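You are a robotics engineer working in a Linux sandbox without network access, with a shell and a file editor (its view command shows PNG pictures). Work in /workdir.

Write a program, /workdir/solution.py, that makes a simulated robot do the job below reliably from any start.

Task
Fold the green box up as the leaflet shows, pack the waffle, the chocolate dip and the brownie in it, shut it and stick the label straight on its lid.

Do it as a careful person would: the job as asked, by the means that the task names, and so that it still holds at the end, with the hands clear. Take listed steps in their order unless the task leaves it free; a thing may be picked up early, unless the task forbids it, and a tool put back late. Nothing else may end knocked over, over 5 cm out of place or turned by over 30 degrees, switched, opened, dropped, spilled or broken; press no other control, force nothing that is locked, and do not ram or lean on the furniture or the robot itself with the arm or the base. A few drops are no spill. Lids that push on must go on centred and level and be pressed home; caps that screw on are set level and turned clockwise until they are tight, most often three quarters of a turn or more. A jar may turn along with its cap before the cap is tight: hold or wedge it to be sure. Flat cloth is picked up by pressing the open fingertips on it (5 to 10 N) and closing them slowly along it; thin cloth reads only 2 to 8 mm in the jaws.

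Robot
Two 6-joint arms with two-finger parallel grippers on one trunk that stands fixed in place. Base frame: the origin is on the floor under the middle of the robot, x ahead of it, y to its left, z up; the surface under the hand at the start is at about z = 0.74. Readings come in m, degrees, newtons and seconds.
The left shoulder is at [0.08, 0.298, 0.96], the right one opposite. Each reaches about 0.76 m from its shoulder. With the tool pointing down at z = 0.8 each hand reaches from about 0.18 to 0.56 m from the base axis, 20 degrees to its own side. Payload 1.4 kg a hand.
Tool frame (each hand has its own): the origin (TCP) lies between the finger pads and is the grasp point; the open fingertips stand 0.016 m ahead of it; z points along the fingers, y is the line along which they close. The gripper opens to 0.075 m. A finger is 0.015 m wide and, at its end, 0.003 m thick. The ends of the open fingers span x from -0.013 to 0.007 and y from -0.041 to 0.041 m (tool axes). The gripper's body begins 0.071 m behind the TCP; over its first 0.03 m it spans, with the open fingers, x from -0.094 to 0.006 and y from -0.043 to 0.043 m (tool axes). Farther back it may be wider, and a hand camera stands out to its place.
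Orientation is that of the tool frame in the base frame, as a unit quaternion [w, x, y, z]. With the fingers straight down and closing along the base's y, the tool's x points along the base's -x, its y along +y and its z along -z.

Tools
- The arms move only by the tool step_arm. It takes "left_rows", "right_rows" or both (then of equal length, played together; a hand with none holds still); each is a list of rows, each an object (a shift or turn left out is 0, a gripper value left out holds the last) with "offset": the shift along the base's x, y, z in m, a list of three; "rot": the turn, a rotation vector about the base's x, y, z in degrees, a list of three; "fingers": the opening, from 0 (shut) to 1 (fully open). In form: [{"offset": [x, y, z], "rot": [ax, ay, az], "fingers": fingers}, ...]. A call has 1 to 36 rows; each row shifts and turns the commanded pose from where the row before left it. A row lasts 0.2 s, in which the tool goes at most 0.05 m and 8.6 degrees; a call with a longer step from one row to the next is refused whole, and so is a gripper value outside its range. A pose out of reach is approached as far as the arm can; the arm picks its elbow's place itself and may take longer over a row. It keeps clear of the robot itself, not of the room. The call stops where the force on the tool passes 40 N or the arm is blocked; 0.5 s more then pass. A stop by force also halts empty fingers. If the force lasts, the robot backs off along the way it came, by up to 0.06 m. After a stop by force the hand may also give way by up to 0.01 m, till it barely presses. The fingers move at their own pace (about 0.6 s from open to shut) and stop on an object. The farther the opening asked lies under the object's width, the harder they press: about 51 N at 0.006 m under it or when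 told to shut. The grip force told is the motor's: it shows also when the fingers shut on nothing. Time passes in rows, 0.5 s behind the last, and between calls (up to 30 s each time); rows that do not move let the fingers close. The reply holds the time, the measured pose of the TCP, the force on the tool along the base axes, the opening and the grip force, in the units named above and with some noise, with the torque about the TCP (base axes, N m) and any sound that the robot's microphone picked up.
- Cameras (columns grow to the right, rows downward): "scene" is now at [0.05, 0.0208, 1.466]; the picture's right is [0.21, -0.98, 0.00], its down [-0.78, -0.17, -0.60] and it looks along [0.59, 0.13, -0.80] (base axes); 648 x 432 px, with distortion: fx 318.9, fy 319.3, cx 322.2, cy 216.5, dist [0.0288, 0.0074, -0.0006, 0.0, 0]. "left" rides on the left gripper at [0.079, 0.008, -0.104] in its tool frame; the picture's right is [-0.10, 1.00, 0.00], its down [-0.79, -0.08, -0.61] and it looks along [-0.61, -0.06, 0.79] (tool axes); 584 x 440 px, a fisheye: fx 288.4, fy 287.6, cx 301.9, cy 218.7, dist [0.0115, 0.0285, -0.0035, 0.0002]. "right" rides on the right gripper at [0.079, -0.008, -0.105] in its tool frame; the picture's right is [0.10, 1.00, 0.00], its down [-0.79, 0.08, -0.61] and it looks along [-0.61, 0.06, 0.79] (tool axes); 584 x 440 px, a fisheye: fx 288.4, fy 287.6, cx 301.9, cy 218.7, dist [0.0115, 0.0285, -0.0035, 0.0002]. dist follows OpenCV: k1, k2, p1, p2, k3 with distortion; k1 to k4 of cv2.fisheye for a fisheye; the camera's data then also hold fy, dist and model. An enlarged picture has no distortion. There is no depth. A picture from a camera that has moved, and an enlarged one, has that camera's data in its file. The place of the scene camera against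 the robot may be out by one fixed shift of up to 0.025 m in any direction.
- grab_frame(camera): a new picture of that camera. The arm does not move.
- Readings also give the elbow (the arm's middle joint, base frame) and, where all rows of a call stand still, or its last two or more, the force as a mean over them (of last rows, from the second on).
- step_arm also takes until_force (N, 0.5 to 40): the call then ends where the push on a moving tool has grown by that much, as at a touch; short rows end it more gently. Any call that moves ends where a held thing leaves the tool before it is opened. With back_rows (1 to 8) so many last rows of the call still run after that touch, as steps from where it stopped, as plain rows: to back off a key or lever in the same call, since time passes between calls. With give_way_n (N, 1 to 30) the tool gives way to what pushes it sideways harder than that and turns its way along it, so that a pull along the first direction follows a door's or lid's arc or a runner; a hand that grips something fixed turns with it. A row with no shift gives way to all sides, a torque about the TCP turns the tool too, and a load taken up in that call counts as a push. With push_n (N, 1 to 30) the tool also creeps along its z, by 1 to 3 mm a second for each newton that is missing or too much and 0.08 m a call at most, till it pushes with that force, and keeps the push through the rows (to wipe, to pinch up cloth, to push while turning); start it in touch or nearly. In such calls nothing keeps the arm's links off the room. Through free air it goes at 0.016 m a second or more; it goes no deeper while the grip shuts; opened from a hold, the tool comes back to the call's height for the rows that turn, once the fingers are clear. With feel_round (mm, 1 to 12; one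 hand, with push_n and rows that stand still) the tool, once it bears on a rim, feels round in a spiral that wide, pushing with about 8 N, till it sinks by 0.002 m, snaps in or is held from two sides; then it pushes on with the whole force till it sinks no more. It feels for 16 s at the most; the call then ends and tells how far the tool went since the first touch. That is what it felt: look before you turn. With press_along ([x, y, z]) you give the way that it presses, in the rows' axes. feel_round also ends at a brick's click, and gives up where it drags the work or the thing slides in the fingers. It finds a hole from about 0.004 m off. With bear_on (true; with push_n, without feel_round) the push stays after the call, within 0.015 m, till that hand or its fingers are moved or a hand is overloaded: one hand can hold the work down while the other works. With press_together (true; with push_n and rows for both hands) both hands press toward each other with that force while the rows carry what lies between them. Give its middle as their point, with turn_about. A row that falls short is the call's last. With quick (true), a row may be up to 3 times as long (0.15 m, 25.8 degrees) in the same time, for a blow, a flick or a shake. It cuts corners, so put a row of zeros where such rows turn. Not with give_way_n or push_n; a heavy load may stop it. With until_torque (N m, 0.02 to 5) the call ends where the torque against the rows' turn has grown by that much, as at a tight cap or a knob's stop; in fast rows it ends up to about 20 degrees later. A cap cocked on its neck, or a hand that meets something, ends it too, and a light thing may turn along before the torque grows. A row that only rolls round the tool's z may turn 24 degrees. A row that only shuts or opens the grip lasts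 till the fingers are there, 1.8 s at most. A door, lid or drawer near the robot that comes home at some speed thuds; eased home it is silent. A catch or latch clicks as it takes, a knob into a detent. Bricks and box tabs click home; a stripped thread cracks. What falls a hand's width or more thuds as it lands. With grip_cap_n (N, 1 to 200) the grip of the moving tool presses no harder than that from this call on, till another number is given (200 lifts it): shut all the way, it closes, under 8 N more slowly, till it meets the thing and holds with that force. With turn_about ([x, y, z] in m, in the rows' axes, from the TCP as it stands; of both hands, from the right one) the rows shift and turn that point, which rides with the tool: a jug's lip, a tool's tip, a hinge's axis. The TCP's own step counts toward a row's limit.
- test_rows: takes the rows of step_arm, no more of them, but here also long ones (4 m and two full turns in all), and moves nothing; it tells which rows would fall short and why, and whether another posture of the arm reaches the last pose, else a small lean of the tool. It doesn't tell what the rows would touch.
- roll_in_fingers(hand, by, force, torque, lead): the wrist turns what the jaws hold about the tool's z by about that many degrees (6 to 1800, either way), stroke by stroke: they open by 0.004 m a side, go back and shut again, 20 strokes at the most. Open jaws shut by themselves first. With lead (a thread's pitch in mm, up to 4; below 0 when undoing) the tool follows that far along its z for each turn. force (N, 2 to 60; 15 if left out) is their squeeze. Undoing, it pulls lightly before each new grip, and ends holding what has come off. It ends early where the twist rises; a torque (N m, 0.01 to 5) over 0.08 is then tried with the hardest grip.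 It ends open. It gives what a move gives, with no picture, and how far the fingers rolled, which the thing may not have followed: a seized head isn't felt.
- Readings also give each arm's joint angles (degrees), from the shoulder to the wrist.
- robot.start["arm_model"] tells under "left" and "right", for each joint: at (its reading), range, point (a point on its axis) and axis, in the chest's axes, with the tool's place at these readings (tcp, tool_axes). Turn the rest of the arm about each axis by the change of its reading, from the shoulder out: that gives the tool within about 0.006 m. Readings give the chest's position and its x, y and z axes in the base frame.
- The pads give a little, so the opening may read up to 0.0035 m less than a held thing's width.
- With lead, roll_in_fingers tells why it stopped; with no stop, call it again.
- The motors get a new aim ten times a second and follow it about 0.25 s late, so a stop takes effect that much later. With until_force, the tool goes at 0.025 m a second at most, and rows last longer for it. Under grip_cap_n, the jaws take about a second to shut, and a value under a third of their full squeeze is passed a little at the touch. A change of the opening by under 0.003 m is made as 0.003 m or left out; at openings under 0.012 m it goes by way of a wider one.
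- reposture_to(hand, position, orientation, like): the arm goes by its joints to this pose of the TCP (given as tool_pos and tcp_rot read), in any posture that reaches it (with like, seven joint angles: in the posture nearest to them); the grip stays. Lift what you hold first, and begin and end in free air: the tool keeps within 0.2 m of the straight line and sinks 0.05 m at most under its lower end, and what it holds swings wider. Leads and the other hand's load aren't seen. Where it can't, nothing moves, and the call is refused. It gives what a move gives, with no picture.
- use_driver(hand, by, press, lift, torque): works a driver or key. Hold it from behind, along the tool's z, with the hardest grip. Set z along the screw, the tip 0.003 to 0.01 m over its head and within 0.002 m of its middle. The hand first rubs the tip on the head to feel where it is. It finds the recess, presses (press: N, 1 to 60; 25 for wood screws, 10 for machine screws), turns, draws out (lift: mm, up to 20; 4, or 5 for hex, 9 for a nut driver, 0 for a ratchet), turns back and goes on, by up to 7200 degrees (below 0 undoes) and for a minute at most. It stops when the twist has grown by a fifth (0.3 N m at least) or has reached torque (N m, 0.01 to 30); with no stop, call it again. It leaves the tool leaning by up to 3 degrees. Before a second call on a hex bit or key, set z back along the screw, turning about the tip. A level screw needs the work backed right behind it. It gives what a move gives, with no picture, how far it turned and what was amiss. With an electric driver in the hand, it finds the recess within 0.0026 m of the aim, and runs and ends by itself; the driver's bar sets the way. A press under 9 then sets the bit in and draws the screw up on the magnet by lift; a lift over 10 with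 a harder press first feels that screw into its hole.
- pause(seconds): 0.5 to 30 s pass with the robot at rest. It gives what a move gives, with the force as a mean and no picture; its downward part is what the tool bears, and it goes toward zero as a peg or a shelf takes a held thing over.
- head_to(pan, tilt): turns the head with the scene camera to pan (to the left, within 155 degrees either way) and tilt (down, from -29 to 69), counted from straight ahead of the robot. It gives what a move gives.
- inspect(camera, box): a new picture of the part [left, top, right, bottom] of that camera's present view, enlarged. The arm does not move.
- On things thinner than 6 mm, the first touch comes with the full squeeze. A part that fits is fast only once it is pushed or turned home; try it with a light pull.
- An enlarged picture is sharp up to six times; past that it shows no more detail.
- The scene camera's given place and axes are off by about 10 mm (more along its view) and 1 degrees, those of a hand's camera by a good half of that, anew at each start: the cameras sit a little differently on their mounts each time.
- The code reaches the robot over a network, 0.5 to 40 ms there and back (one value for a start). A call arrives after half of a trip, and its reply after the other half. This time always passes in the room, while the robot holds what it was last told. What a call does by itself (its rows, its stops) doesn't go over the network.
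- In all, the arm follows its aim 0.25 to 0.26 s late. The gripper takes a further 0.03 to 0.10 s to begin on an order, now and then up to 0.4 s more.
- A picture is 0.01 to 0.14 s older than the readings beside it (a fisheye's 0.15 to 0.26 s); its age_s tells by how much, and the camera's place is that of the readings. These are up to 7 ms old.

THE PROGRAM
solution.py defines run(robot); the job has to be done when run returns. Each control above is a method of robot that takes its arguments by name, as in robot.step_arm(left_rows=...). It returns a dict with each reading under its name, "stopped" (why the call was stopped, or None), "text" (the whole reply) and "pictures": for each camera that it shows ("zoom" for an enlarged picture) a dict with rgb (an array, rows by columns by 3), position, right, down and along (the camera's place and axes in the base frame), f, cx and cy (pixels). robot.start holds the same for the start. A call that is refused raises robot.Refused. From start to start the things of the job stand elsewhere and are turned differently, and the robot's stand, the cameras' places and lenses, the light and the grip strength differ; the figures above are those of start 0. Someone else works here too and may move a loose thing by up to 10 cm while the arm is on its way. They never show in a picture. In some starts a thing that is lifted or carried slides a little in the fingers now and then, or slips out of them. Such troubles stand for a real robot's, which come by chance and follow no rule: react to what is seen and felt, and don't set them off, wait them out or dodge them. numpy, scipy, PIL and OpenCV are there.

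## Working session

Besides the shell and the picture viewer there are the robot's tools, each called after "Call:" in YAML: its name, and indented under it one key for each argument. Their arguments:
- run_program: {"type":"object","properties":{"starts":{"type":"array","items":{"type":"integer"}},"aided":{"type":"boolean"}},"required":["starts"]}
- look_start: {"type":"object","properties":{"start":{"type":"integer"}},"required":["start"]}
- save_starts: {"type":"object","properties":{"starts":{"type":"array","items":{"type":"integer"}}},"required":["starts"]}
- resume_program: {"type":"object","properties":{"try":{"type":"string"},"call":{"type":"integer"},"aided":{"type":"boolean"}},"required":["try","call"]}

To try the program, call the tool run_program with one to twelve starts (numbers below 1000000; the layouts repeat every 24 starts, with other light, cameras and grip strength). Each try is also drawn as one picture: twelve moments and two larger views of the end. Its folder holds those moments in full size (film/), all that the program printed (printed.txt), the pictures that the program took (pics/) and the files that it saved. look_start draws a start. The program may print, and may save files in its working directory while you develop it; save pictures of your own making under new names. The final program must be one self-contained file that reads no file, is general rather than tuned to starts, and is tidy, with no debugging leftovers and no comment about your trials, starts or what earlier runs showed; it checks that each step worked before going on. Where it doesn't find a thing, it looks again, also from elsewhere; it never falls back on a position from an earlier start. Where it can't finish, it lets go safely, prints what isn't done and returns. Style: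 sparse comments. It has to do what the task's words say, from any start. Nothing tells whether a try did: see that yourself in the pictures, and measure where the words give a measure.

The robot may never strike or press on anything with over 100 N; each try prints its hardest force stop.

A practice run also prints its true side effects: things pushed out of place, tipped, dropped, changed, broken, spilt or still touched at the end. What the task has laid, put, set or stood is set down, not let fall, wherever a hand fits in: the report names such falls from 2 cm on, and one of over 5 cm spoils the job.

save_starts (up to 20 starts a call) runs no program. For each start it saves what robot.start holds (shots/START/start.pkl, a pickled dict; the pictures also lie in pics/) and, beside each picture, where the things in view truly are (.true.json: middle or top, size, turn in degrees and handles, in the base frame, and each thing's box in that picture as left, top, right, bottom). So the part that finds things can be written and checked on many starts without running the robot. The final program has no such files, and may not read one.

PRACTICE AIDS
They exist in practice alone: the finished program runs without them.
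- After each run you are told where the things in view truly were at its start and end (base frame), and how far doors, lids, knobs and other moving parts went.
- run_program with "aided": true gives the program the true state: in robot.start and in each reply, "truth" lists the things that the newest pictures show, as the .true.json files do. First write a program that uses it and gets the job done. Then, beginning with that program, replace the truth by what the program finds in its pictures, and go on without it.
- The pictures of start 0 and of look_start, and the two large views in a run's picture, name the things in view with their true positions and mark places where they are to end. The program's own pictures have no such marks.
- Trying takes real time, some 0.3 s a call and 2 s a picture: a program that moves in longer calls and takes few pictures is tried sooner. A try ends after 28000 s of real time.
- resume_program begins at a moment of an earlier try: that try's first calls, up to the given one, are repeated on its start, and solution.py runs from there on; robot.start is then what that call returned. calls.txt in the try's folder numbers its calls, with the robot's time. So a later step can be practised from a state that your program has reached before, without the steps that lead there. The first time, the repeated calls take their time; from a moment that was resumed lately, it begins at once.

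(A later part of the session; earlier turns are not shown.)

```bash
cd /workdir && cat src/30_calib.py src/50_job.py src/55_slide.py
```

```text
# ---------------------------------------------------------------- finding the blank, calibrating

def find_blank(view):
    """Rough pose of the flat blank, and how well its outline matches."""
    cell = 0.005
    xs, ys = np.arange(-0.2, 1.15, cell), np.arange(-0.85, 0.85, cell)
    grid = np.stack([*np.meshgrid(xs, ys), np.full((len(ys), len(xs)), TABLE)], -1)
    pixels = view.project(grid)
    green = ((view.sample(view.greenness, pixels) > 0.17) & view.within(pixels)).astype(np.float32)
    half, best = 66, (-1, None)
    for yaw in range(0, 360, 4):
        shape = np.zeros((2 * half + 1,) * 2, np.uint8)
        for _, _, _, outline in PANELS.values():
            cv2.fillPoly(shape, [np.round((outline @ rz(yaw).T)[:, :2] / cell + half).astype(np.int32)], 1)
        rim = cv2.dilate(shape, np.ones((9, 9), np.uint8)) - shape
        score = cv2.matchTemplate(green, shape.astype(np.float32) - rim, cv2.TM_CCORR) / shape.sum()
        row, col = np.unravel_index(score.argmax(), score.shape)
        if score[row, col] > best[0]:
            best = score[row, col], pose([xs[col + half], ys[row + half], TABLE + CARD], rz(yaw))
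    return best[1], best[0]


def outline_points(view, T, B, reach):
    """Where the blank's outline shows in the picture, near where it is expected."""
    P = apply(B, EDGE_POINT[EDGE_OPEN])
    p = view.project(P, T)
    along = view.project(P + 1e-3 * EDGE_ALONG[EDGE_OPEN] @ B[:3, :3].T, T) - p
    outward = view.project(P + 1e-3 * EDGE_OUT[EDGE_OPEN] @ B[:3, :3].T, T) - p
    n = np.c_[-along[:, 1], along[:, 0]] / (np.linalg.norm(along, axis=1, keepdims=True) + 1e-9)
    n *= np.sign(np.sum(n * outward, 1))[:, None]
    s = np.arange(-reach - 3, reach + 3.01, 0.5)
    scan = p[:, None] + n[:, None] * s[None, :, None]
    green, hue, light = (view.sample(layer, scan) for layer in (view.green, view.greenness, view.light))
    fall = green[:, 4:-8] - green[:, 8:-4]
    onto_table = (hue[:, :-12] > 0.15) & (hue[:, 12:] < 0.12) & (light[:, 12:] > 0.75 * light[:, :-12])
    i = np.argmax(fall * onto_table, 1)
    k = np.arange(len(P))
    good = (fall[k, i] > 5) & onto_table[k, i] & view.within(p, 6) & (i > 0) & (i < fall.shape[1] - 1)
    i = np.clip(i, 1, fall.shape[1] - 2)
    a, b, c = fall[k, i - 1], fall[k, i], fall[k, i + 1]
    offset = s[6:-6][i] + 0.5 * np.clip(0.5 * (a - c) / np.minimum(a - 2 * b + c, -1e-6), -1, 1)
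    return EDGE_POINT[EDGE_OPEN][good], (p + n * offset[:, None])[good], n[good]


def camera_from_blank(view, B, reaches=(30, 20, 10, 5, 3, 2)):
    """The camera's pose in the blank's frame, or None."""
    T = view.T
    for reach in reaches:
        P, seen, n = outline_points(view, T, B, reach)
        if len(P) < 60:
            return None
        P = apply(B, P)
        fit = least_squares(lambda x: np.r_[np.sum((view.project(P, nudge(T, x)) - seen) * n, 1), x * reach * 4],
                            np.zeros(6), loss="cauchy", f_scale=max(0.5, reach / 5), x_scale=[1, 1, 1, 4, 4, 4])
        T = nudge(T, fit.x)
    return inv(B) @ T if len(P) > 120 and np.median(np.abs(fit.fun)) < 0.35 else None


TIP_SEEN = np.array([[0.0042, -0.0393, 0.016], [0.0042, 0.0393, 0.016]])


def fingertips(views, mount):
    """The two open fingertips' pixels in a hand camera."""
    light = np.median([v.light for v in views], 0)
    tips = []
    for guess in views[0].project(TIP_SEEN, mount):
        x, y = np.round(guess).astype(int)
        patch = cv2.resize(light[y - 28:y + 29, x - 28:x + 29], None, fx=4, fy=4, interpolation=cv2.INTER_CUBIC)
        dark = (patch < (np.percentile(patch, 3) + np.percentile(patch, 60)) / 2).astype(np.uint8)
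        count, labels, stats, _ = cv2.connectedComponentsWithStats(dark)
        if count < 2:
            return None
        rows, cols = np.nonzero(labels == 1 + stats[1:, cv2.CC_STAT_AREA].argmax())
        if rows.min() < 4:
            return None
        tips.append((np.array([cols[rows < rows.min() + 6].mean(), rows.min() - 0.5]) + 0.5) / 4 - 0.5 + [x - 28, y - 28])
    return np.array(tips)


def calibrate(arms, sights, tips, scene_in_blank, scene_given, B):
    """Fit both arms' joint offsets, bases and camera mounts, and the blank's place, to the sights of the blank."""
    flex = {arm: [arm.flex(q, way) for q, way, _, _ in sights[arm]] for arm in arms}

    def unpack(x):
        blank = pose(B[:3, 3] + [x[0], x[1], 0], expm([0, 0, x[2]]) @ B[:3, :3])
        parts = []
        for arm, y in zip(arms, x[3:].reshape(2, 18)):
            shoulder = pose(arm.chain.points[1])
            parts.append((y[:6], nudge(shoulder, y[6:12]) @ inv(shoulder), nudge(arm.mount, y[12:]), y))
        return blank, parts

    def difference(A, C):
        return np.r_[(A[:3, 3] - C[:3, 3]) * 1000, logm(A[:3, :3] @ C[:3, :3].T) * 180]

    def residuals(x):
        blank, parts = unpack(x)
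        r = [difference(blank @ scene_in_blank, scene_given) * [0.05, 0.05, 0.05, 0.2, 0.2, 0.2]]
        for arm, (offsets, base, mount, y) in zip(arms, parts):
            for (q, _, seen, _), bend in zip(sights[arm], flex[arm]):
                r.append(difference(base @ arm.chain.fk(q + offsets + bend) @ mount, blank @ seen))
            if tips[arm] is not None:
                r.append((sights[arm][0][3].project(TIP_SEEN, mount) - tips[arm]).ravel())
            r.append(y * np.repeat([30, 30, 120, 60, 70, 70], 3))
        return np.concatenate(r)

    fit = least_squares(residuals, np.zeros(39), loss="soft_l1", x_scale=0.01)
    blank, parts = unpack(fit.x)
    for arm, (offsets, base, mount, _) in zip(arms, parts):
        arm.offsets, arm.base, arm.mount = offsets, base, mount
        arm.goal = arm.true_pose(arm.aim)
    return blank, fit


def slid(B, x):
    return pose(B[:3, 3] + [x[0], x[1], 0], expm([0, 0, x[2]]) @ B[:3, :3])


def fit_flat(view, B, reaches=(20, 10, 5, 3)):
    """The flat blank's place on the table, refined from its outline; None if it isn't there."""
    for reach in reaches:
        P, seen, n = outline_points(view, view.T, B, reach)
        if len(P) < 60:
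            return None
        fit = least_squares(lambda x: np.sum((view.project(apply(slid(B, x), P)) - seen) * n, 1),
                            np.zeros(3), loss="cauchy", f_scale=max(0.5, reach / 5), x_scale=[1, 1, 5])
        B = slid(B, fit.x)
    return B if np.median(np.abs(fit.fun)) < 1.0 else None
# ---------------------------------------------------------------- the job

def tool(tip, along, camera):
    """Tool pose with the fingertips at tip, the fingers along `along` and the camera's side toward `camera`."""
    z = unit(along)
    x = unit(np.asarray(camera, float) - z * np.dot(camera, z))
    R = np.array([x, np.cross(z, x), z]).T
    return pose(np.asarray(tip, float) - R @ TIP, R)


def mm(*values):
    return np.array(values, float) / 1000


class Cell(Rig):
    """The robot with its cameras."""

    def __init__(self, robot):
        super().__init__(robot)
        self.scene_fix = np.eye(4)
        self.B = None
        self.angles = {}

    def force(self, *newtons):
        return self.B[:3, :3] @ np.array(newtons, float)

    def rest_pose(self, arm):
        return pose([0.24, -0.47 * arm.side, 0.99], rz(-25 * arm.side) @ DOWN)

    def obstacles(self):
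        return cKDTree(box_points(self.B, self.angles))

    def transit(self, arm, first, last):
        """Poses from here to `first`, and on to `last` by a way that keeps the arm off the box's raised panels."""
        if self.B is None:
            return [arm.true_pose(q) for q in arm.route([first, last])]
        obstacles = self.obstacles()
        A, C = first[:3, 3], last[:3, 3]
        near, out = min(A[0], C[0], self.B[0, 3]), -arm.side * max(-arm.side * A[1], -arm.side * C[1])
        ways = [[]] + [[pose([max(near - back, 0.28), out - arm.side * wide, max(A[2], C[2]) + up], blend(first, last, s)[:3, :3])]
                       for back, wide, up in ((0.03, 0, 0), (0.07, 0.04, 0.02), (0.11, 0.09, 0.04)) for s in (1, 0)]
        ways += [[shifted(first, [-back, 0, up]), shifted(last, [-back, 0, up])] for back, up in ((0.04, 0.03), (0, 0.07))]
        best = -np.inf, None
        for via in ways:
            path = arm.route([first, *via, last])
            rooms = np.array([arm.room(q, obstacles) for q in path])
            start = np.argmin([gap(arm.true_pose(q), first) @ np.array([1, 0.001]) for q in path])
            spare = rooms[start:].min() - min(0.014, rooms[start] - 0.003, rooms[-1] - 0.003)
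            best = max(best, (spare, path), key=lambda b: b[0])
            if spare >= 0:
                break
        self.trace_route(arm, len(via), best[0], rooms)
        return [arm.true_pose(q) for q in best[1]]

    def park(self, arms=None, fingers=None):
        self.play({arm: self.transit(arm, lifted(arm.goal, 0.16), self.rest_pose(arm)) for arm in arms or self.arms}, fingers)

    def approach(self, arm, T, fingers, clear=0.11, tolerance=0.0015):
        """Up, across at a height of `clear` over the table, and down to T, slowly at the end."""
        path = self.transit(arm, lifted(arm.goal, clear), lifted(raised(T, 0.025), clear))
        path += line(path[-1], raised(T, 0.025), 0.04, 7) + line(raised(T, 0.025), T, 0.006)
        self.play({arm: path}, fingers, {arm: np.zeros(3)})
        if tolerance:
            self.settle([arm], tolerance)

    def release(self, arm, opening=0.022, back=0.09):
        """Takes the load off, opens the jaws a little more and draws the hand back along the fingers."""
        arm.contact = TIP
        self.play({arm: [arm.T] * 3}, loads={arm: np.zeros(3)})
        if opening:
            self.grip(arm, min(1.0, (arm.width + opening) / OPEN), grip_cap_n=200)
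        self.go({arm: arm.goal @ pose([0, 0, -back])})

    def trying(self, step, *args):
        """Does a step; where it is stopped or out of reach, the hands that made it draw back."""
        busy = [arm for arm in args if isinstance(arm, Arm)] or self.arms
        try:
            step(*args)
            return True
        except Trouble as trouble:
            note("trying", trouble)
            for arm in busy:
                for back in (0.06, 0.03):
                    with suppress(Trouble):
                        self.release(arm, 0.012, back)
                        break
            return False

    def scene(self):
        view = View(self.robot.grab_frame(camera="scene")["pictures"]["scene"])
        view.T = self.scene_fix @ view.T
        return view

    def zoom(self, points, margin=12):
        """An enlarged scene picture of these points."""
        pixels = self.wide.project(points)
        low = np.maximum(pixels.min(0) - margin, 0)
        high = np.minimum(pixels.max(0) + margin, self.wide.size - 1)
        view = View(self.robot.inspect(camera="scene", box=[int(v) for v in (*low, *high)])["pictures"]["zoom"])
        view.T = self.scene_fix @ view.T
        return view

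    def hand_view(self, arm):
        view = View(self.robot.grab_frame(camera=arm.hand)["pictures"][arm.hand])
        view.T = arm.T @ arm.mount
        return view

    def sight_poses(self, arm, B):
        """Varied poses from which the hand's camera sees the blank."""
        rng = np.random.default_rng(3)
        middle = apply(B, mm(0, 50, 0))
        poses = []
        for roll in (-75, -50, -25, 0, 0, 25, 50, 75, 95):
            for _ in range(300):
                R = (rx(arm.side * rng.uniform(-5, 50)) @ ry(rng.uniform(-40, 15))
                     @ rz(arm.side * (roll + rng.uniform(-12, 12))) @ DOWN)
                T = pose([rng.uniform(0.28, 0.48), -arm.side * rng.uniform(-0.06, 0.2), rng.uniform(0.865, 0.90)], R)
                eye = T @ arm.mount
                look = eye[:3, 2]
                spot = eye[:3, 3] + look * (TABLE - eye[2, 3]) / min(look[2], -0.01)
                if (look[2] < -0.55 and eye[2, 3] > 0.9 and np.linalg.norm(spot - middle) < 0.15
                        and arm.reaches(line(poses[-1] if poses else self.rest_pose(arm), T, 0.1, 25)) is not None):
                    poses.append(T)
                    break
        return poses

    def calibrate(self):
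        self.robot.head_to(pan=0, tilt=57)
        self.park(fingers=1.0)
        self.scene_fix = np.eye(4)
        self.wide = self.scene()
        given = self.wide.T
        B, match = find_blank(self.wide)
        scene_in_blank = camera_from_blank(self.wide, B)
        if scene_in_blank is None:
            raise Trouble("the flat box was not found")
        sights, tips = {}, {}
        for arm in self.arms:
            sights[arm] = []
            for T in self.sight_poses(arm, B):
                self.play({arm: line(arm.goal, T, 0.045, 7.5) + [T]})
                view = self.hand_view(arm)
                seen = camera_from_blank(view, B)
                if seen is not None:
                    sights[arm].append((arm.q.copy(), arm.way.copy(), seen, view))
            self.park([arm])
            tips[arm] = fingertips([s[3] for s in sights[arm]], arm.mount)
        self.B, fit = calibrate(self.arms, sights, tips, scene_in_blank, given, B)
        self.scene_fix = self.B @ scene_in_blank @ inv(given)
        self.wide.T = self.scene_fix @ given
        note("calibrated", [len(s) for s in sights.values()], [t is not None for t in tips.values()], np.median(np.abs(fit.fun)))
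# ---------------------------------------------------------------- sliding the blank

HUB = mm(0, 45, 0)
# Near the panels' corners the table holds the blank least against a fingertip that presses on it.
SPOTS = mm(*[(s * u, v, 0) for s in (-1, 1) for u, v in (
    (88, -117), (90, -61), (90, 61), (82, 130), (76, 249), (175, 46), (175, -46), (128, 92), (128, -92), (120, 195))])


def yaw_of(T):
    return np.degrees(np.arctan2(T[1, 0], T[0, 0]))


class Slider(Cell):
    def pressing(self, arm, point):
        return arm.eased(tool(point, (0.1, 0.3 * arm.side, -1), (-1, 0, 0)), np.array([0, -1.0, 0]))

    def drag_tracks(self, poses):
        """Two spots of the blank, well apart, that the left and the right hand can follow through these poses."""
        tracks = np.array([apply(B, SPOTS) for B in poses])
        costs = []
        for arm in self.arms:
            reach = np.linalg.norm(tracks[..., :2] - arm.chain.points[0, :2], axis=-1)
            costs.append((np.maximum(reach - 0.43, 0) + 5 * np.maximum(max(0.31, self.table_front + 0.025) - tracks[..., 0], 0)
                          + 5 * np.maximum(0.1 - distance(self.feeder, FEEDER, tracks), 0)).max(0) + self.tried)
        apart = tracks[:, :, None] - tracks[:, None]
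        cost = (costs[0][:, None] + costs[1] + 3 * np.maximum(0.15 - apart[..., 1].min(0), 0)
                - 0.3 * np.minimum(np.linalg.norm(apart[0], axis=-1), 0.3))
        chosen = list(np.unravel_index(cost.argmin(), cost.shape))
        self.tried[chosen] += 0.008
        return {arm: tracks[:, k] for arm, k in zip(self.arms, chosen)}

    def drag(self, route):
        """Presses two fingertips on the blank and takes it through these poses."""
        tracks = self.drag_tracks([self.B] + through(self.B, route, 0.01, 3))
        paths = {arm: [self.pressing(arm, point) for point in track] for arm, track in tracks.items()}
        first = {arm: path[0] for arm, path in paths.items()}
        self.play({arm: self.transit(arm, lifted(arm.goal, 0.1), raised(T, 0.1)) + [raised(T, 0.06), raised(T, 0.025)]
                   for arm, T in first.items()}, 0.0, grip_cap_n=200)
        self.go(first, step=0.006)
        down = np.array([0, 0, -12.0])
        self.bear({arm: down for arm in self.arms}, 3)
        start = {arm: -arm.lag * [1, 1, 0] for arm in self.arms}
        lead = dict(start)
        count = len(paths[self.left])
        for k in [*range(1, count, 6), *[count - 1] * 3]:
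            self.play({arm: [shifted(T, lead[arm]) for T in path[k:k + 6]] + [shifted(path[k:k + 6][-1], lead[arm])] for arm, path in paths.items()},
                      loads={arm: down + 3.5 * unit(track[k] - track[k - 1]) for arm, track in tracks.items()})
            late = {arm: (arm.lag - lead[arm] + start[arm]) * [1, 1, 0] for arm in self.arms}
            self.trace("dragged %s" % np.round([1000 * np.linalg.norm(v) for v in late.values()]))
            lead = {arm: np.clip(lead[arm] + 0.8 * late[arm], -0.03, 0.03) for arm in self.arms}
            if k + 6 >= count and max(np.linalg.norm(v) for v in late.values()) < 0.003:
                break
        self.play({arm: [arm.T] * 3 + [raised(arm.T, dz) for dz in (0.01, 0.03)] for arm in self.arms},
                  loads={arm: np.zeros(3) for arm in self.arms})
```

```bash
cd /workdir && cat src/56_food.py src/57_layout.py src/80_main.py
```

```text
# ---------------------------------------------------------------- food
# A thing's frame lies on the table under its middle, with x along its length.

FOOD = {"waffle": mm(120, 56, 18), "chocolate dip": mm(52, 52, 17), "brownie": mm(65, 45, 16)}
FEEDER = mm(120, 118, 75)
GENTLE = 4.0


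def patch(size, step=0.012):
    return grid(*(np.linspace(-a / 2, a / 2, int(a / step) + 2) for a in size[:2]))


def distance(F, size, P):
    """How far these points lie outside a thing's footprint."""
    Q = np.abs(apply(inv(F), P)[..., :2]) - size[:2] / 2
    return beyond(Q[..., 0], Q[..., 1])


def grasp(turn, lean, along=0):
    """The hand in a thing's frame: jaws across its width at turn 0, leaning toward the camera's side."""
    low = 3 + 7 * abs(np.sin(np.radians(lean)))
    return pose(R=rz(turn)) @ tool(mm(along + (9 - low) * tan(lean), 0, low), (tan(lean), 0, -1), (-1, 0, 0))


def span(name, G):
    return FOOD[name][int(abs(G[1, 1]) > 0.7)]


class Packer(Slider):
    def can_take(self, name, F, G):
        """Whether the left hand can go to this grasp, clear of the box and with its open fingers clear of the other food."""
        fingers = apply(F @ G, grid((-0.02, 0, 0.008), (-0.043, -0.035, 0.035, 0.043)) + TIP)
        if any(distance(P, FOOD[other], fingers).min() < 0.003 for other, P in self.food.items() if other != name):
            return False
        q, ease = self.left.comfort(F @ G)
        return ease > 2 and min(self.left.room(q, box) for box in (self.obstacles(), self.open_box)) > 0.004

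    def packing(self, name, F):
        """A grasp for this food at F, and the hand's pose in the box frame that sets it down; None if there is none.

        The hand has to lean toward the box's front, so that its wrist stays off the upright lid."""
        if name == "waffle":
            tilted = pose(mm(-10, 27, 0)) @ hinge(mm(0, -28, 0), (1, 0, 0), np.radians(18))
            choices = [(grasp(turn, lean), tilted @ grasp(0, lean)) for lean in (12, 20, 4) for turn in (0, 180)]
        elif name == "brownie":
            choices = [(grasp(turn, lean), pose(mm(-36, -24, 0), rz(90)) @ grasp(0, lean)) for lean in (17, 21) for turn in (90, 270)]
        else:
            tilted = pose(mm(44, -23, 0)) @ hinge(mm(-22, 0, 0), (0, -1, 0), np.radians(7)) @ pose(R=rz(90))
            ahead = np.degrees(np.arctan2(F[1, 3] - 0.3, F[0, 3] - 0.06)) - yaw_of(F)
            choices = [(grasp(ahead + turn, lean), tilted @ grasp(0, lean)) for lean in (17, 21) for turn in (0, -30, 30, -60, 60, -90, 90)]
        return next(((G, T) for G, T in choices if self.can_take(name, F, G)), None)

    def grasps(self, name):
        """Any grasps that serve to move this food on the table, the best first."""
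        turns = range(0, 360, 20) if name == "chocolate dip" else (0, 180, 90, 270) if name == "brownie" else (0, 180)
        leans = (0, 14, -14, 28, -28, 38, -38, 46)
        for along in (0, -20, 20, -40, 40) if name == "waffle" else (0,):
            yield from (G for lean in leans for turn in turns for G in [grasp(turn, lean, along)] if self.can_take(name, self.food[name], G))

    def free_places(self, name, taken):
        """Places on the table for this food that are clear of the points `taken`, the nearest first."""
        now, size = self.food[name], FOOD[name]
        others = [apply(F, patch(FOOD[other] + 0.02)) for other, F in self.food.items() if other != name]
        taken = np.concatenate([taken] + others)
        places = [pose([x, y, TABLE], rz(yaw_of(now) + turn)) for turn in range(-90, 91, 30)
                  for x in np.arange(self.table_front + 0.04, 0.6, 0.02) for y in np.arange(0.15, self.table_left - 0.03, 0.02)]
        for F in sorted(places, key=lambda F: gap(F, now) @ np.array([1, 0.001]) + 0.5 * abs(F[0, 3] - 0.42)):
            x, y, _ = apply(F, patch(size, 1)).T
            if x.min() > self.table_front + 0.015 and y.max() < self.table_left - 0.025 and distance(F, size, taken).min() > 0.012:
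                yield F

    def take_up(self, name, G):
        """Looks again from just above, then grips gently; False if the food isn't in the jaws."""
        arm = self.left
        self.approach(arm, raised(self.food[name] @ G, 0.04), 1.0, tolerance=None)
        before = self.food[name]
        if not self.look_closely(name) or gap(before, self.food[name])[0] > 0.015 or not self.can_take(name, self.food[name], G):
            return False
        T = self.food[name] @ G
        self.go({arm: raised(T, 0.026)}, tolerance=0.002)
        self.go({arm: T}, step=0.005, tolerance=0.0015)
        self.grip(arm, 0.0, grip_cap_n=GENTLE)
        self.trace("gripped " + name, arm)
        if -0.017 < arm.width - span(name, G) < 0.006:
            self.go({arm: raised(arm.goal, 0.03)}, step=0.01)
            return True
        self.grip(arm, 1.0)
        return False

    def set_down(self, T, clear, opening, back=np.zeros(3)):
        """Carries the food to the hand's pose T, coming down from `back` of it, and lets go."""
        arm, width = self.left, self.left.width
        self.play({arm: self.transit(arm, lifted(arm.goal, clear), lifted(shifted(T, back), clear))})
        if arm.width < width - 0.008:
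            raise Stopped("the food has slipped out")
        self.settle([arm], 0.002)
        self.go({arm: raised(shifted(T, back / 4), 0.022)}, step=0.012, tolerance=0.002)
        self.go({arm: T}, step=0.004, tolerance=0.0015)
        self.trace("set down", arm)
        self.grip(arm, min(1.0, opening / OPEN))

    def move_aside(self, name, taken):
        """Moves food to a free place, if possible one from which it can be packed."""
        grasps = list(islice(self.grasps(name), 6))
        if not grasps:
            return self.pull_in(name, taken)
        places = ((F, G) for F in self.free_places(name, taken) for G in grasps if self.can_take(name, F, G))
        first = next(places, None)
        if first is None:
            raise Trouble("there is no free place for the %s" % name)
        F, G = next((found for found in chain([first], islice(places, 400)) if self.packing(name, found[0])), first)
        if self.take_up(name, G):
            self.set_down(F @ G, 0.04, OPEN)
            self.food[name] = F
        self.go({self.left: raised(self.left.goal, 0.05)}, step=0.012)

    def pull_in(self, name, taken):
        """Draws food that is too far off for a grasp toward the robot, with a fingertip lightly on its top."""
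        arm, size = self.left, FOOD[name]
        shoulder = np.r_[arm.chain.points[0, :2], TABLE + size[2]]

        def touch():
            spots = apply(self.food[name], patch(np.maximum(size - [0.045, 0.036, 0], 0.002), 1) + [0, 0, size[2]])
            spot = min(spots, key=lambda p: np.linalg.norm(p - shoulder))
            out = unit(spot - shoulder)
            poses = [tool(spot, out * tan(lean) - [0, 0, 1], -out) @ pose(mm(-6, 0, 0)) for lean in range(20, 55, 2)]
            return next((T for T in poses if arm.comfort(T)[1] > 2), poses[-1]), spot

        T, spot = touch()
        way = np.array([0.5, max(spot[1], self.place[1, 3] + 0.27), spot[2]]) - spot
        lane = np.concatenate([apply(shifted(self.food[name], k * way), patch(size + 0.03)) for k in np.linspace(0, 1.2, 9)])
        for other, F in self.food.items():
            if other != name and distance(F, FOOD[other], lane).min() < 0 and next(self.grasps(other), None) is not None:
                return self.move_aside(other, np.r_[taken, lane])
        self.approach(arm, raised(T, 0.03), 0.0, clear=0.06, tolerance=None)
        if self.look_closely(name):
            T, _ = touch()
            self.go({arm: raised(T, 0.008)}, step=0.008, tolerance=0.002)
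            self.go({arm: T}, step=0.003, loads={arm: [0, 0, -2]})
            self.trace("touch", arm)
            self.go({arm: shifted(T, 0.1 * way)}, step=0.006, loads={arm: 1.5 * unit(way) - [0, 0, 2]})
            self.go({arm: shifted(T, way)}, step=0.01)
            self.trace("pulled", arm)
        self.go({arm: raised(arm.T, 0.05)}, step=0.012, loads={arm: np.zeros(3)})

    def pack(self, name):
        arm = self.left
        G, T = self.packing(name, self.food[name])
        if not self.take_up(name, G):
            return
        T = self.B @ T
        if name != "waffle":
            self.set_down(T, 0.095, span(name, G) + 0.008)
        else:
            self.set_down(T, 0.095, arm.width + 0.008, self.force(0, -0.02, 0))
            self.play({arm: [shifted(T, self.force(0, -0.002, 0.004))] * 2})
            self.grip(arm, (FOOD[name][1] - 0.006) / OPEN)
            self.trace("pushed", arm)
            self.grip(arm, (FOOD[name][1] + 0.004) / OPEN)
        self.go({arm: [shifted(arm.goal, -0.02 * T[:3, 2]), raised(shifted(arm.goal, -0.04 * T[:3, 2]), 0.06)]}, step=0.012)
# ---------------------------------------------------------------- making room

BLANK = np.r_[EDGE_POINT[EDGE_OPEN][::2], grid(np.arange(-0.2, 0.21, 0.04), (-0.03, 0.01, 0.04)),
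              grid(np.arange(-0.12, 0.13, 0.04), np.arange(-0.1, 0.23, 0.04))]


def elbow_room(side, wide):
    """Where the fingers work beside the flat blank, in the box frame."""
    return np.r_[grid(side * np.arange(0.24, 0.245 + wide + 0.005, 0.005), np.arange(-0.015, 0.08, 0.015)),
                 grid(side * np.arange(0.15, 0.165 + wide, 0.01), np.arange(-0.15, 0.17, 0.02))]


class Arranger(Packer):
    def choose_place(self):
        """Where the box is folded, packed and shut: lid away from the robot, and far enough from the feeder."""
        x = max(0.422, self.table_front + 0.07)
        for y in np.arange(0.05, 0.22, 0.005):
            self.place = pose([x, y, TABLE + CARD], rz(-90))
            if (distance(self.feeder, FEEDER, apply(self.place, elbow_room(1, 0.048))).min() > 0
                    and distance(self.feeder, FEEDER, apply(self.place, BLANK)).min() > 0.02):
                break
        y = max(0.02, apply(self.feeder, patch(FEEDER, 1))[:, 1].max() + 0.16)
        places = [pose([max(0.438, x) + dx, y, TABLE + CARD], rz(-90)) for dx in (0, 0.015, -0.012, 0.03)]
        self.last_place = next((B for B in places if self.label_plan(B)), places[0])
        self.packing_place = pose([min(self.last_place[0, 3] + 0.035, 0.485), y + 0.01, TABLE + CARD], rz(-66 + 110 * (y - 0.02)))
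        self.open_box = cKDTree(box_points(self.packing_place, UPRIGHT))
        note("places", *(np.round(B[:2, 3] * 1000) for B in (self.place, self.packing_place, self.last_place)))

    def slide_route(self):
        """Poses that take the blank to its place: to a spot with room, round, and on."""
        start, goal = (np.r_[apply(T, HUB)[:2], yaw_of(T)] for T in (self.B, self.place))
        turn = wrap(goal[2] - start[2])
        now = apply(self.B, BLANK)
        room = min(0.02, distance(self.feeder, FEEDER, now).min() - 0.002)
        farthest = max(now[:, 0].max(), apply(self.place, BLANK)[:, 0].max()) + 0.012
        best = np.inf, None
        for by in (turn, turn - 360 * np.sign(turn))[:1 + (abs(turn) > 100)]:
            end = np.r_[goal[:2], start[2] + by]
            routes = [[start, end]] + [[start, (x, y, start[2] + early * by), (x, y, end[2]), end] for early in (0, 0.3)
                                       for x in goal[0] + np.array([-0.03, 0, 0.03]) for y in np.arange(-0.04, 0.22, 0.025)]
            for route in routes:
                stops = [pose([x, y, TABLE + CARD], rz(yaw)) @ pose(-HUB) for a, b in zip(route, route[1:])
                         for x, y, yaw in np.linspace(a, b, int(np.linalg.norm(np.subtract(b, a) * [50, 50, 0.15])) + 2)[1:]]
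                swept = np.array([apply(T, BLANK) for T in stops])
                cost = (len(stops) + 4000 * max(0, room - distance(self.feeder, FEEDER, swept).min())
                        + 3000 * max(0, swept[..., 0].max() - farthest) + 100 * swept[..., 1].max())
                if cost < best[0]:
                    best = cost, stops
        return best[1]

    def needed(self, route):
        return np.concatenate([apply(T, BLANK) for T in route] 
                              + [apply(self.place, elbow_room(-1, 0.022)), apply(self.packing_place, patch(mm(260, 200), 0.03))])

    def arrange(self):
        """Slides the blank to its place, with the food out of its way and where it can be picked up later."""
        self.tried, moves = np.zeros(len(SPOTS)), dict.fromkeys(FOOD, 0)
        for _ in range(30):
            route = self.slide_route()
            taken = self.needed(route)
            blocking = [name for name, F in self.food.items() if distance(F, FOOD[name], taken).min() < 0.005]
            d, a = gap(self.B, self.place)
            placed = d < 0.009 and a < 3
            if placed and not blocking:
                blocking = [name for name, F in self.food.items() if not self.packing(name, F) and moves[name] < 3]
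            if blocking:
                name = max(blocking, key=lambda name: self.food[name][1, 3])
                moves[name] += 1
                self.trying(self.move_aside, name, np.r_[taken, apply(self.B, BLANK)])
                self.park([self.left])
                self.survey()
            elif not placed:
                turned = np.cumsum([gap(A, B)[1] for A, B in zip([self.B] + route, route)])
                self.trying(self.drag, [T for T, by in zip(route, turned) if by <= turned[-1] / (turned[-1] // 62 + 1) + 3])
                self.park()
                self.look_flat()
            else:
                return
        raise Trouble("the flat box can't be brought to a place for folding")
# ---------------------------------------------------------------- the whole job

class Job(Labeller):
    def until(self, step, arm, crease, low, high=360, tries=6, hold=None):
        """Repeats a step, with the other hand holding the box, till this crease is seen between these angles."""
        for self.attempt in range(tries):
            if low < self.angles[crease] < high:
                return
            (hold or self.hold)(self.other(arm))
            self.trying(step, arm)
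            self.park([arm])
            self.look(crease)
        if not low < self.angles[crease] < high:
            raise Trouble("the box's %s panel stays at %.0f degrees" % (crease, self.angles[crease]))

    def fold_left(self):
        L, R = self.arms
        self.until(self.crease_back_ear, L, "bearL", 83)
        self.until(self.lift_front_ear, L, "fearL", 9)
        self.until(self.lift_front_wall, L, "front", 15, tries=2)
        self.until(self.flatten_front_ear, L, "fearL", -90, 12)
        self.mark("wall20")
        self.until(self.overbend_front_wall, L, "front", 83)
        self.until(self.crease_front_ear, L, "fearL", 84)
        self.until(self.lift_side, L, "outerL", 22)
        self.let_go(R)
        self.park([R])

    def fold_right(self):
        R = self.right
        self.until(self.crease_back_ear, R, "bearR", 83)
        self.until(self.crease_front_ear, R, "fearR", 84)
        self.until(self.lift_side, R, "outerR", 22)
        with suppress(Trouble):
            self.until(self.right_front_wall, R, "front", 84, tries=3)

    def lock_side(self, arm):
        """Rolls a side in till both of its tabs are heard to click."""
        for _ in range(4):
            if self.trying(self.roll_side, arm):
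                if self.clicks >= 2:
                    return
                self.release(arm, 0.04)
            self.park([arm])
            self.look("outer" + "LR"[arm.side > 0])
        raise Trouble("the %s side is not locked" % arm.hand)

    def lock_sides(self):
        L, R = self.arms
        for _ in range(3):
            self.hold(L)
            gripping = self.trying(self.raise_back_wall, R)
            self.release(L, 0, 0.12)
            self.park([L])
            self.look("back")
            if gripping and self.angles["back"] > 82:
                break
            self.release(R, back=0.07)
            self.park([R])
            self.look("back", "bearR")
        else:
            raise Trouble("the back wall is not up")
        self.mark("free")
        self.lock_side(L)
        self.release(R, 0.017, 0.07)
        self.park([R])
        self.look("outerR")
        self.mark("left")
        self.lock_side(R)
        self.release(R)
        self.release(L)
        self.park()
        self.look()

    def turn_for_packing(self):
        self.hold_side(self.left)
        self.turn_box(self.left, self.packing_place)
        self.release(self.left)
        self.park()
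        self.look()

    def pack_food(self):
        for name in FOOD:
            for _ in range(7):
                self.survey()
                if name not in self.food:
                    break
                if self.packing(name, self.food[name]):
                    self.trying(self.pack, name)
                else:
                    self.trying(self.move_aside, name, apply(self.B, patch(mm(260, 200), 0.03)))
                self.park([self.left])
            else:
                raise Trouble("the %s is not in the box" % name)

    def fold_wing(self, arm):
        if self.angles["wing" + "LR"[arm.side > 0]] < 40:
            self.swing_wing(arm)
            self.park([arm])
            self.look("wing" + "LR"[arm.side > 0])
        self.squeeze_wing(arm)

    def fold_wings(self):
        L, R = self.arms
        self.hold_side(L)
        self.turn_box(L, self.last_place)
        self.bear({L: [0, 0, -16]})
        self.look()
        self.until(self.fold_wing, R, "wingR", 84, hold=self.hold_side)
        self.release(L)
        self.park([L])
        self.look()
        self.until(self.fold_wing, L, "wingL", 84, hold=self.hold_side)

    def shut_lid(self):
        L, R = self.arms
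        for _ in range(3):
            self.hold_side(R)
            if self.trying(self.swing_tuck, L):
                self.release(R)
                if self.trying(self.clasp_lid, R):
                    break
                self.park([R])
                self.release(L, back=0.04)
            self.park([L])
            self.look("lid", "tuck")
        else:
            raise Trouble("the tuck flap is not folded in")
        self.park([L])
        self.mark("clasped")
        self.trying(self.lower_lid, R)
        self.park([R])
        self.look("lid", "tuck")
        for _ in range(3):
            self.trying(self.press_lid, R)
            self.park([R])
            self.look("lid")
            if self.angles["lid"] > 87:
                return
        raise Trouble("the lid is not shut")

    def stick_label(self):
        self.park()
        self.survey()
        arm, style = self.label_plan(self.B) or (self.right, (40, 45, 1))
        note("label plan", arm.hand, style)
        if not self.peel_label(arm, style):
            raise Trouble("the label was not picked up")
        self.lay_label(arm, style)
        self.park()
        self.survey()
        self.rub_label()
        self.park()
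        self.look()

    def work(self):
        for step in (self.calibrate, self.survey, self.choose_place, self.arrange, self.fold_left, self.fold_right,
                     self.lock_sides, self.turn_for_packing, self.pack_food, self.fold_wings, self.shut_lid, self.stick_label):
            step()
            self.mark(step.__name__)
```

```bash
cd /workdir && cat src/60_fold.py
```

```text
# ---------------------------------------------------------------- folding

class Folder(Arranger):
    """Moves that fold the box. Places are in mm in the box frame; s is -1 on the left and 1 on the right."""

    def at(self, tip, along, camera=(0, -1, 0), finger=None, width=OPEN):
        """Tool pose; with `finger` (a direction), the tip of the finger on that side goes to `tip`."""
        T = tool(mm(*tip), along, camera)
        if finger is not None:
            T = T @ pose([0, -width / 2 * np.sign(T[:3, 1] @ finger), 0])
        return self.B @ T

    def on_panel(self, name, angles, tip, along, camera):
        return panel_poses(self.B, angles)[name] @ tool(mm(*tip), along, camera)

    def spot(self, name, point, **angles):
        """A point of a panel, in the box frame, with some creases at other angles than they are now."""
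        return apply(panel_poses(np.eye(4), {**self.angles, **angles})[name], mm(*point)) * 1000

    def turning(self, T, point, axis, torque):
        """The force at the fingertips that puts this torque on a crease."""
        axis = self.force(*axis)
        lever = apply(T, TIP) - apply(self.B, mm(*point))
        lever -= axis * (lever @ axis)
        return torque * np.cross(axis, lever) / (lever @ lever)

    def hold(self, arm):
        """Keeps a fingertip pressed on the box's floor, anew if the box has moved under it."""
        spot, along = ((30, 20, 0), (-0.55, 0, -1)) if arm is self.right else ((-23, 17, 0), (0.36, 0.65, -1))

        def press(arm):
            T = self.at(spot, along)
            self.approach(arm, raised(T, 0.007), 0.0, tolerance=None)
            self.go({arm: T}, step=0.003)
            self.bear({arm: [0, 0, -17]})

        for _ in range(4):
            if arm.load[2] < -15 and np.linalg.norm((apply(inv(self.B) @ arm.T, TIP) - mm(*spot))[:2]) < 0.009:
                return
            if arm.load.any():
                self.let_go(arm, 0.02)
            self.trying(press, arm)
            self.look()
        raise Trouble("the box can't be held down")

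    def let_go(self, arm, up=0.11):
        self.bear({arm: np.zeros(3)}, 3)
        self.go({arm: raised(arm.goal, up)})

    def edge_stroke(self, arm, crease, v, edge, stages):
        """Catches a side flap's edge with one pad and takes it through stages of (places, inward force).

        Places are counted outward and up from the crease. At first only friction lifts the edge."""
        s, holder, (x, z) = arm.side, self.other(arm), edge
        hold, harder = holder.load.copy(), min(self.attempt, 2)

        def pad(x, z):
            return arm.eased(self.at((s * (crease + x), v, z), (-s * tan(np.interp(x, [110, 135], [7, 1])), 0, -1),
                                     finger=(s, 0, 0)), self.B[:3, 0])

        def push(points, newtons, step, down=0):
            inward = self.force(-s * newtons, 0, 0)
            self.go({arm: [pad(*p) for p in points]}, step=step,
                    loads={arm: inward - [0, 0, down], holder: hold - 0.45 * inward})

        if z < 16:
            down = 3.5 + 0.7 * harder
            self.approach(arm, pad(x + 10, 5), 1.0, tolerance=0.005)
            push([(x + 9, -2), (x + 6, -3)], 0, 0.003, down)
            push([(x + 2, -3), (x - 2, -3)], 7, 0.003, down)
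            push([(x - 3, -3), (x - 4, -3)], 9.5 + harder, 0.003, down - 0.5)
            push([(x - 2, max(7, z)), polar(15, np.hypot(x, z) - 2)], 7 + harder, 0.003)
        else:
            self.approach(arm, pad(x + 14, max(3, z - 22)), 1.0, tolerance=0.005)
            push([(x - 4, max(3, z - 22))], 3, 0.004)
        for points, newtons in stages:
            points = [p for p in points if p[0] < x - 3]
            if points:
                push(points, newtons if z < 16 else min(newtons, 3), 0.006 if newtons else 0.009)
        return pad

    def crease_back_ear(self, arm):
        pad = self.edge_stroke(arm, 100, 84, polar(self.angles["bear" + "LR"[arm.side > 0]], 56.3), (
            ([polar(a, 52) for a in (20, 28, 36)], 6), ([(34, 31), (26, 31)], 3.5), ([polar(a, 40) for a in (62, 75)], 0.5),
            ([polar(a, 42) for a in range(85, 176, 10)], 0)))
        self.bear({arm: [0, 0, -6]}, 7)
        self.trace("flat", arm)
        self.go({arm: [pad(*polar(a, r)) for a, r in ((160, 44), (130, 46), (100, 50), (80, 60), (80, 90))]},
                step=0.015, loads={arm: np.zeros(3)})

    def lift_front_ear(self, arm):
        pad = self.edge_stroke(arm, 100, -90, polar(self.angles["fear" + "LR"[arm.side > 0]], 56.3), (
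            ([polar(a, 52) for a in (20, 24, 28)], 2.8), ([polar(a, 45) for a in (34, 47)], 0), ([polar(47, 45)], 0)))
        self.go({arm: [pad(62, 25), pad(66, 60)]}, step=0.012)

    def lift_front_wall(self, arm):
        """Takes the raised ear as a handle, bends the front wall up by it and lays the ear flat again."""
        s, name = arm.side, "fear" + "LR"[arm.side > 0]

        def leaning(wall, lean):
            return self.on_panel(name, {"front": wall, name: 55}, (s * 126, -92, -0.8), (-s, tan(lean), 0), (0, -1, 0))

        lean = max((12, 15, 18, 21), key=lambda lean: min(arm.comfort(leaning(wall, lean))[1] for wall in (0, 56)))
        T = leaning(0, lean)
        lower = apply(inv(self.B), apply(T, TIP) - 0.015 * T[:3, 1] * np.sign(T[2, 1])) * 1000

        def under(x, z):
            return shifted(T, self.force(s * (100 + x) - lower[0], 0, z - lower[2]) / 1000)

        self.approach(arm, under(68, 5), 0.4, tolerance=0.003)
        self.go({arm: [under(50, 5), under(40, 8), T]}, step=0.006)
        self.grip(arm, 0.0)
        self.go({arm: [leaning(a, lean) for a in (10, 20, 30, 40, 50, 56, 45, 35, 25)]}, turn=4)
        self.grip(arm, 0.4)
        self.go({arm: arm.goal @ pose([0, 0, -0.045])})

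    def flatten_front_ear(self, arm):
        s, name = arm.side, "fear" + "LR"[arm.side > 0]
        wall = self.angles["front"] - 4

        def tip(w):
            p = apply(panel_poses(np.eye(4), {"front": wall, name: w})[name], mm(s * 146, -100, 1)) * 1000
            return self.at(p, (-s * 0.25, 0, -1))

        self.approach(arm, tip(45), 0.0, tolerance=None)
        self.go({arm: [tip(w) for w in (30, 15, 0, -8, -8, 15, 45)]}, step=0.005)

    def overbend_front_wall(self, arm):
        s = arm.side

        def tip(x, z, lean):
            return self.at((s * 40, -61.6 - x, z), (0, tan(lean), -1), (s, 0, 0))

        def arc(angles, radius, lean, torque):
            path = [tip(*polar(a, radius), lean) for a in angles]
            self.go({arm: path}, step=0.008, loads={arm: self.turning(path[-1], (0, -61.6, 0), (-1, 0, 0), torque)})

        first = self.angles["front"]
        x, z = polar(first, 67.7)
        self.approach(arm, tip(x + 20, max(6, z - 22), 25), 0.0, tolerance=0.004)
        self.go({arm: tip(x - 3, max(6, z - 22), 25)}, step=0.006)
        for angles in ((20, 35), (50, 65), (80, 95), (110, 125)):
            if angles[0] > first - 5:
                arc(angles, 54, 24, 0.3 if angles[0] > 1.6 * first else 0.08)
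        arc((135, 145), 56, 15, 0.4)
        for torque in (0.9, 1.15, 1.35, 1.5):
            arc((163,), 56, 15, torque)
            if np.linalg.norm(arm.force) > 30:
                break
        self.bear({arm: arm.load}, 12)
        self.trace("flat", arm)
        self.go({arm: [tip(*polar(a, 54), 15) for a in (155, 140)]}, step=0.01, loads={arm: np.zeros(3)})
        self.go({arm: [tip(*polar(a, 54), 15) for a in (120, 100, 85)] + [tip(25, 60, 10), tip(25, 100, 10)]}, step=0.015)

    def crease_front_ear(self, arm):
        """Sweeps the upright ear round with a fingertip, low down so that the wall isn't pushed over."""
        s, wall = arm.side, min(self.angles["front"], 86) - 4

        def tip(w, up=0, off=4):
            (c, n), roll = polar(w, 1), np.interp(w, [10, 90], [70, 50])
            front, out = np.interp(w, [0, 40, 100, 150], [0.6, 0.45, 0, -0.3]), np.interp(w, [0, 60, 120, 170], [0, 0.25, 0.3, 0.2])
            ahead, inward = polar(roll, 1)
            z = 11 + up + max(0, 35 * n * np.cos(np.radians(wall)))
            return self.at((s * (100 + 35 * c + off * n), -61.6 + 35 * n - off * c, z), (-s * out, front, -1),
                           (-s * inward, -ahead, -front * ahead - out * inward))

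        first = self.angles["fear" + "LR"[s > 0]] - 8
        self.approach(arm, tip(first, off=15), 0.0, tolerance=0.004)
        for last, newtons in ((30, 1), (90, 1.3), (150, 2.2), (180, 2.5)):
            if last > first:
                c, n = polar(last, newtons)
                self.go({arm: [tip(w) for w in np.linspace(first, last, int(last - first) // 10 + 2)]}, step=0.01,
                        loads={arm: self.force(-s * n, c, 0)})
                first = last
        self.trace("flat", arm)
        self.go({arm: [tip(w, up) for w, up in ((160, 0), (140, 15), (115, 35), (95, 55), (80, 85))]}, step=0.015,
                loads={arm: np.zeros(3)})

    def side_edge(self, side):
        u, _, z = self.spot("inner" + "LR"[side > 0], (side * 242.5, 0, 0))
        return side * u - 103.3, z

    def lift_side(self, arm):
        pad = self.edge_stroke(arm, 103.3, 0, self.side_edge(arm.side), (
            ([(126, 41), (116, 46)], 4), ([(100, 52), (86, 59)], 2), ([polar(45, 102), polar(55, 104)], 0.5),
            ([polar(a, r) for a, r in ((65, 108), (75, 112), (87, 116), (99, 118))], 0)))
        self.bear({arm: np.zeros(3)})
        self.trace("up", arm)
        self.go({arm: [pad(*polar(a, r)) for a, r in ((70, 120), (55, 126), (42, 140), (40, 165), (50, 190))]}, step=0.02)

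    def raise_back_wall(self, arm):
        """Pinches the back ear's corner lightly, so that it pivots between the pads, and carries it round."""
        s, name, holder = arm.side, "bear" + "LR"[arm.side > 0], self.other(arm)

        def pinch(wall):
            """The ear is turned in a little on the way, so that the fingers pass the front ear."""
            square, turned = (panel_poses(self.B, {"back": wall, name: w})[name] for w in (90, np.interp(wall, [25, 75], [90, 113])))
            T = tool(apply(square, mm(s * 144, 104, -0.8)), self.force(0, tan(np.interp(wall, [0, 70], [12, 39])), -1), self.force(0, -1, 0))
            return turned @ inv(square) @ arm.eased(T, self.B[:3, 0]) @ pose(mm(-1, 0, 6))

        first, torque = self.angles["back"], 0.6
        self.approach(arm, pinch(first), 0.4, tolerance=0.002)
        self.grip(arm, 0.0, grip_cap_n=30)
        for wall in [wall for wall in (15, 30, 45, 60, 75, 88) if wall > first + 7] + [96]:
            pull = self.turning(pinch(wall), (0, 61.6, 0), (1, 0, 0), torque)
            self.go({arm: [pinch(wall - 7), pinch(wall)]}, step=0.005, loads={arm: pull, holder: [*(-0.7 * pull[:2]), -24]})
            torque = np.clip(torque + 6 * arm.lag @ unit(pull), 0.3, 1.1)
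        back = hinge(apply(self.B, mm(s * 100, 61.6, 0)), (0, 0, s), np.radians(10))
        self.play({arm: [arm.T] * 2 + line(arm.T, back @ arm.T, turn=3)}, loads={arm: [0, 0, -16], holder: np.zeros(3)})

    def right_front_wall(self, arm):
        def tip(v):
            return self.at((arm.side * 65, v, 45), (-arm.side * 0.2, tan(25), -1), (arm.side, 0, 0))

        self.approach(arm, tip(-90 - 60 * np.cos(np.radians(self.angles["front"]))), 0.0, tolerance=None)
        self.go({arm: tip(-68)}, step=0.006, loads={arm: self.force(0, 2, 0)})
        self.trace("righted", arm)
        self.go({arm: [tip(-85), raised(tip(-85), 0.05)]}, step=0.012, loads={arm: np.zeros(3)})

    def roll_side(self, arm):
        """One fingertip pushes the side up and over; the other keeps the outer wall upright while the flap goes in."""
        s, c, holder = arm.side, "LR"[arm.side > 0], self.other(arm)
        hold, self.clicks = holder.load * [0, 0, 1], 0

        def tip(a, z, lean, width):
            return self.at((s * a, 18, z), (-s * tan(lean), tan(36), -1), finger=(-s, 0, 0), width=width / 1000)

        def about(centre, radius, angle, lean, width):
            return (*np.add(centre, polar(angle, radius)), lean, width)

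        def backing(wall):
            return about(np.add((103.3, 0), polar(wall, 52)), 70, 135, 45, 70)

        first = self.angles["outer" + c]
        if self.angles["top" + c] + self.angles["inner" + c] < 80:
            a, z = self.side_edge(s)
            now = (a + 103.3 + 15, z - 20, 15, 14) if first < 62 else about((108, 0), 112, 75, 27, 54)
            stages = [([about((108, 0), 112, w, np.interp(w, [45, 80], [15, 30]), np.interp(w, [45, 90], [14, 62]))
                        for w in np.linspace(min(first + 8, 80), 90, 6)], 1.5, 0),
                      ([about((104, 68), 43, w, lean, 62) for w, lean in ((105, 34), (120, 40), (135, 45))], 3, 2)]
        else:
            now = backing(first - 18)
            stages = [([backing(w) for w in np.linspace(first - 10, 84, 5)], 5, 0)]
        stages += [([(66, 91, 45, 54)], 8, 2), ([(62, 81, 38, 54), (60.5, 70, 30, 51)], 7, 4),
                   ([(58, 55, 20, 50), (56, 40, 10, 50), (56, 26, 0, 50), (64, 16, -10, 50)], 3, 3)]
        self.approach(arm, tip(*now), now[3] / 1000 / OPEN, clear=0.16, tolerance=None)
        for points, inward, down in stages:
            rows, now = ramp([now] + points, (7, 7, 3, 4)), points[-1]
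            self.play({arm: [tip(*row) for row in rows]}, [row[3] / 1000 / OPEN for row in rows],
                      {arm: self.force(-s * inward, 0, -down), holder: hold + self.force(0.5 * s * inward, 0, 0)}, grip_cap_n=200)
            if arm.lag[2] < -0.018:
                raise Stopped("a finger has landed on the side wall")
        self.bear({arm: [0, 0, -2], holder: hold}, 2)
        self.grip(arm, 0.0, grip_cap_n=35)
        self.trace("shut", arm)
        self.grip(arm, 0.0, grip_cap_n=10)
        self.go({arm: tip(75, 22, 0, 50)}, step=0.004, turn=3, loads={arm: np.zeros(3)})
        self.bear({arm: [0, 0, -13]})
        self.trace("down %s" % self.clicks, arm)
        self.press_ridge(arm)

    def press_ridge(self, arm):
        """Leans the jaws along the double wall till the palm presses its ridge and the tabs go home."""
        def astride(z):
            return self.at((arm.side * 100, 30, z), (0, tan(45), -1))

        self.grip(arm, 0.0, grip_cap_n=5)
        self.go({arm: astride(17)}, step=0.006, turn=3, loads={arm: np.zeros(3)})
        self.trace("leaned %s" % self.clicks, arm)
        arm.contact = PALM
        for newtons in (12, 19, 25, 30):
            self.go({arm: [astride(10)] * 3}, step=0.003, loads={arm: [0, 0, -newtons]})
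            self.trace("palm %s" % self.clicks, arm)
            if arm.force[2] > 30:
                break
        self.play({arm: [arm.T] * 3}, loads={arm: [0, 0, -12]})
        self.grip(arm, 0.0, grip_cap_n=30)
```

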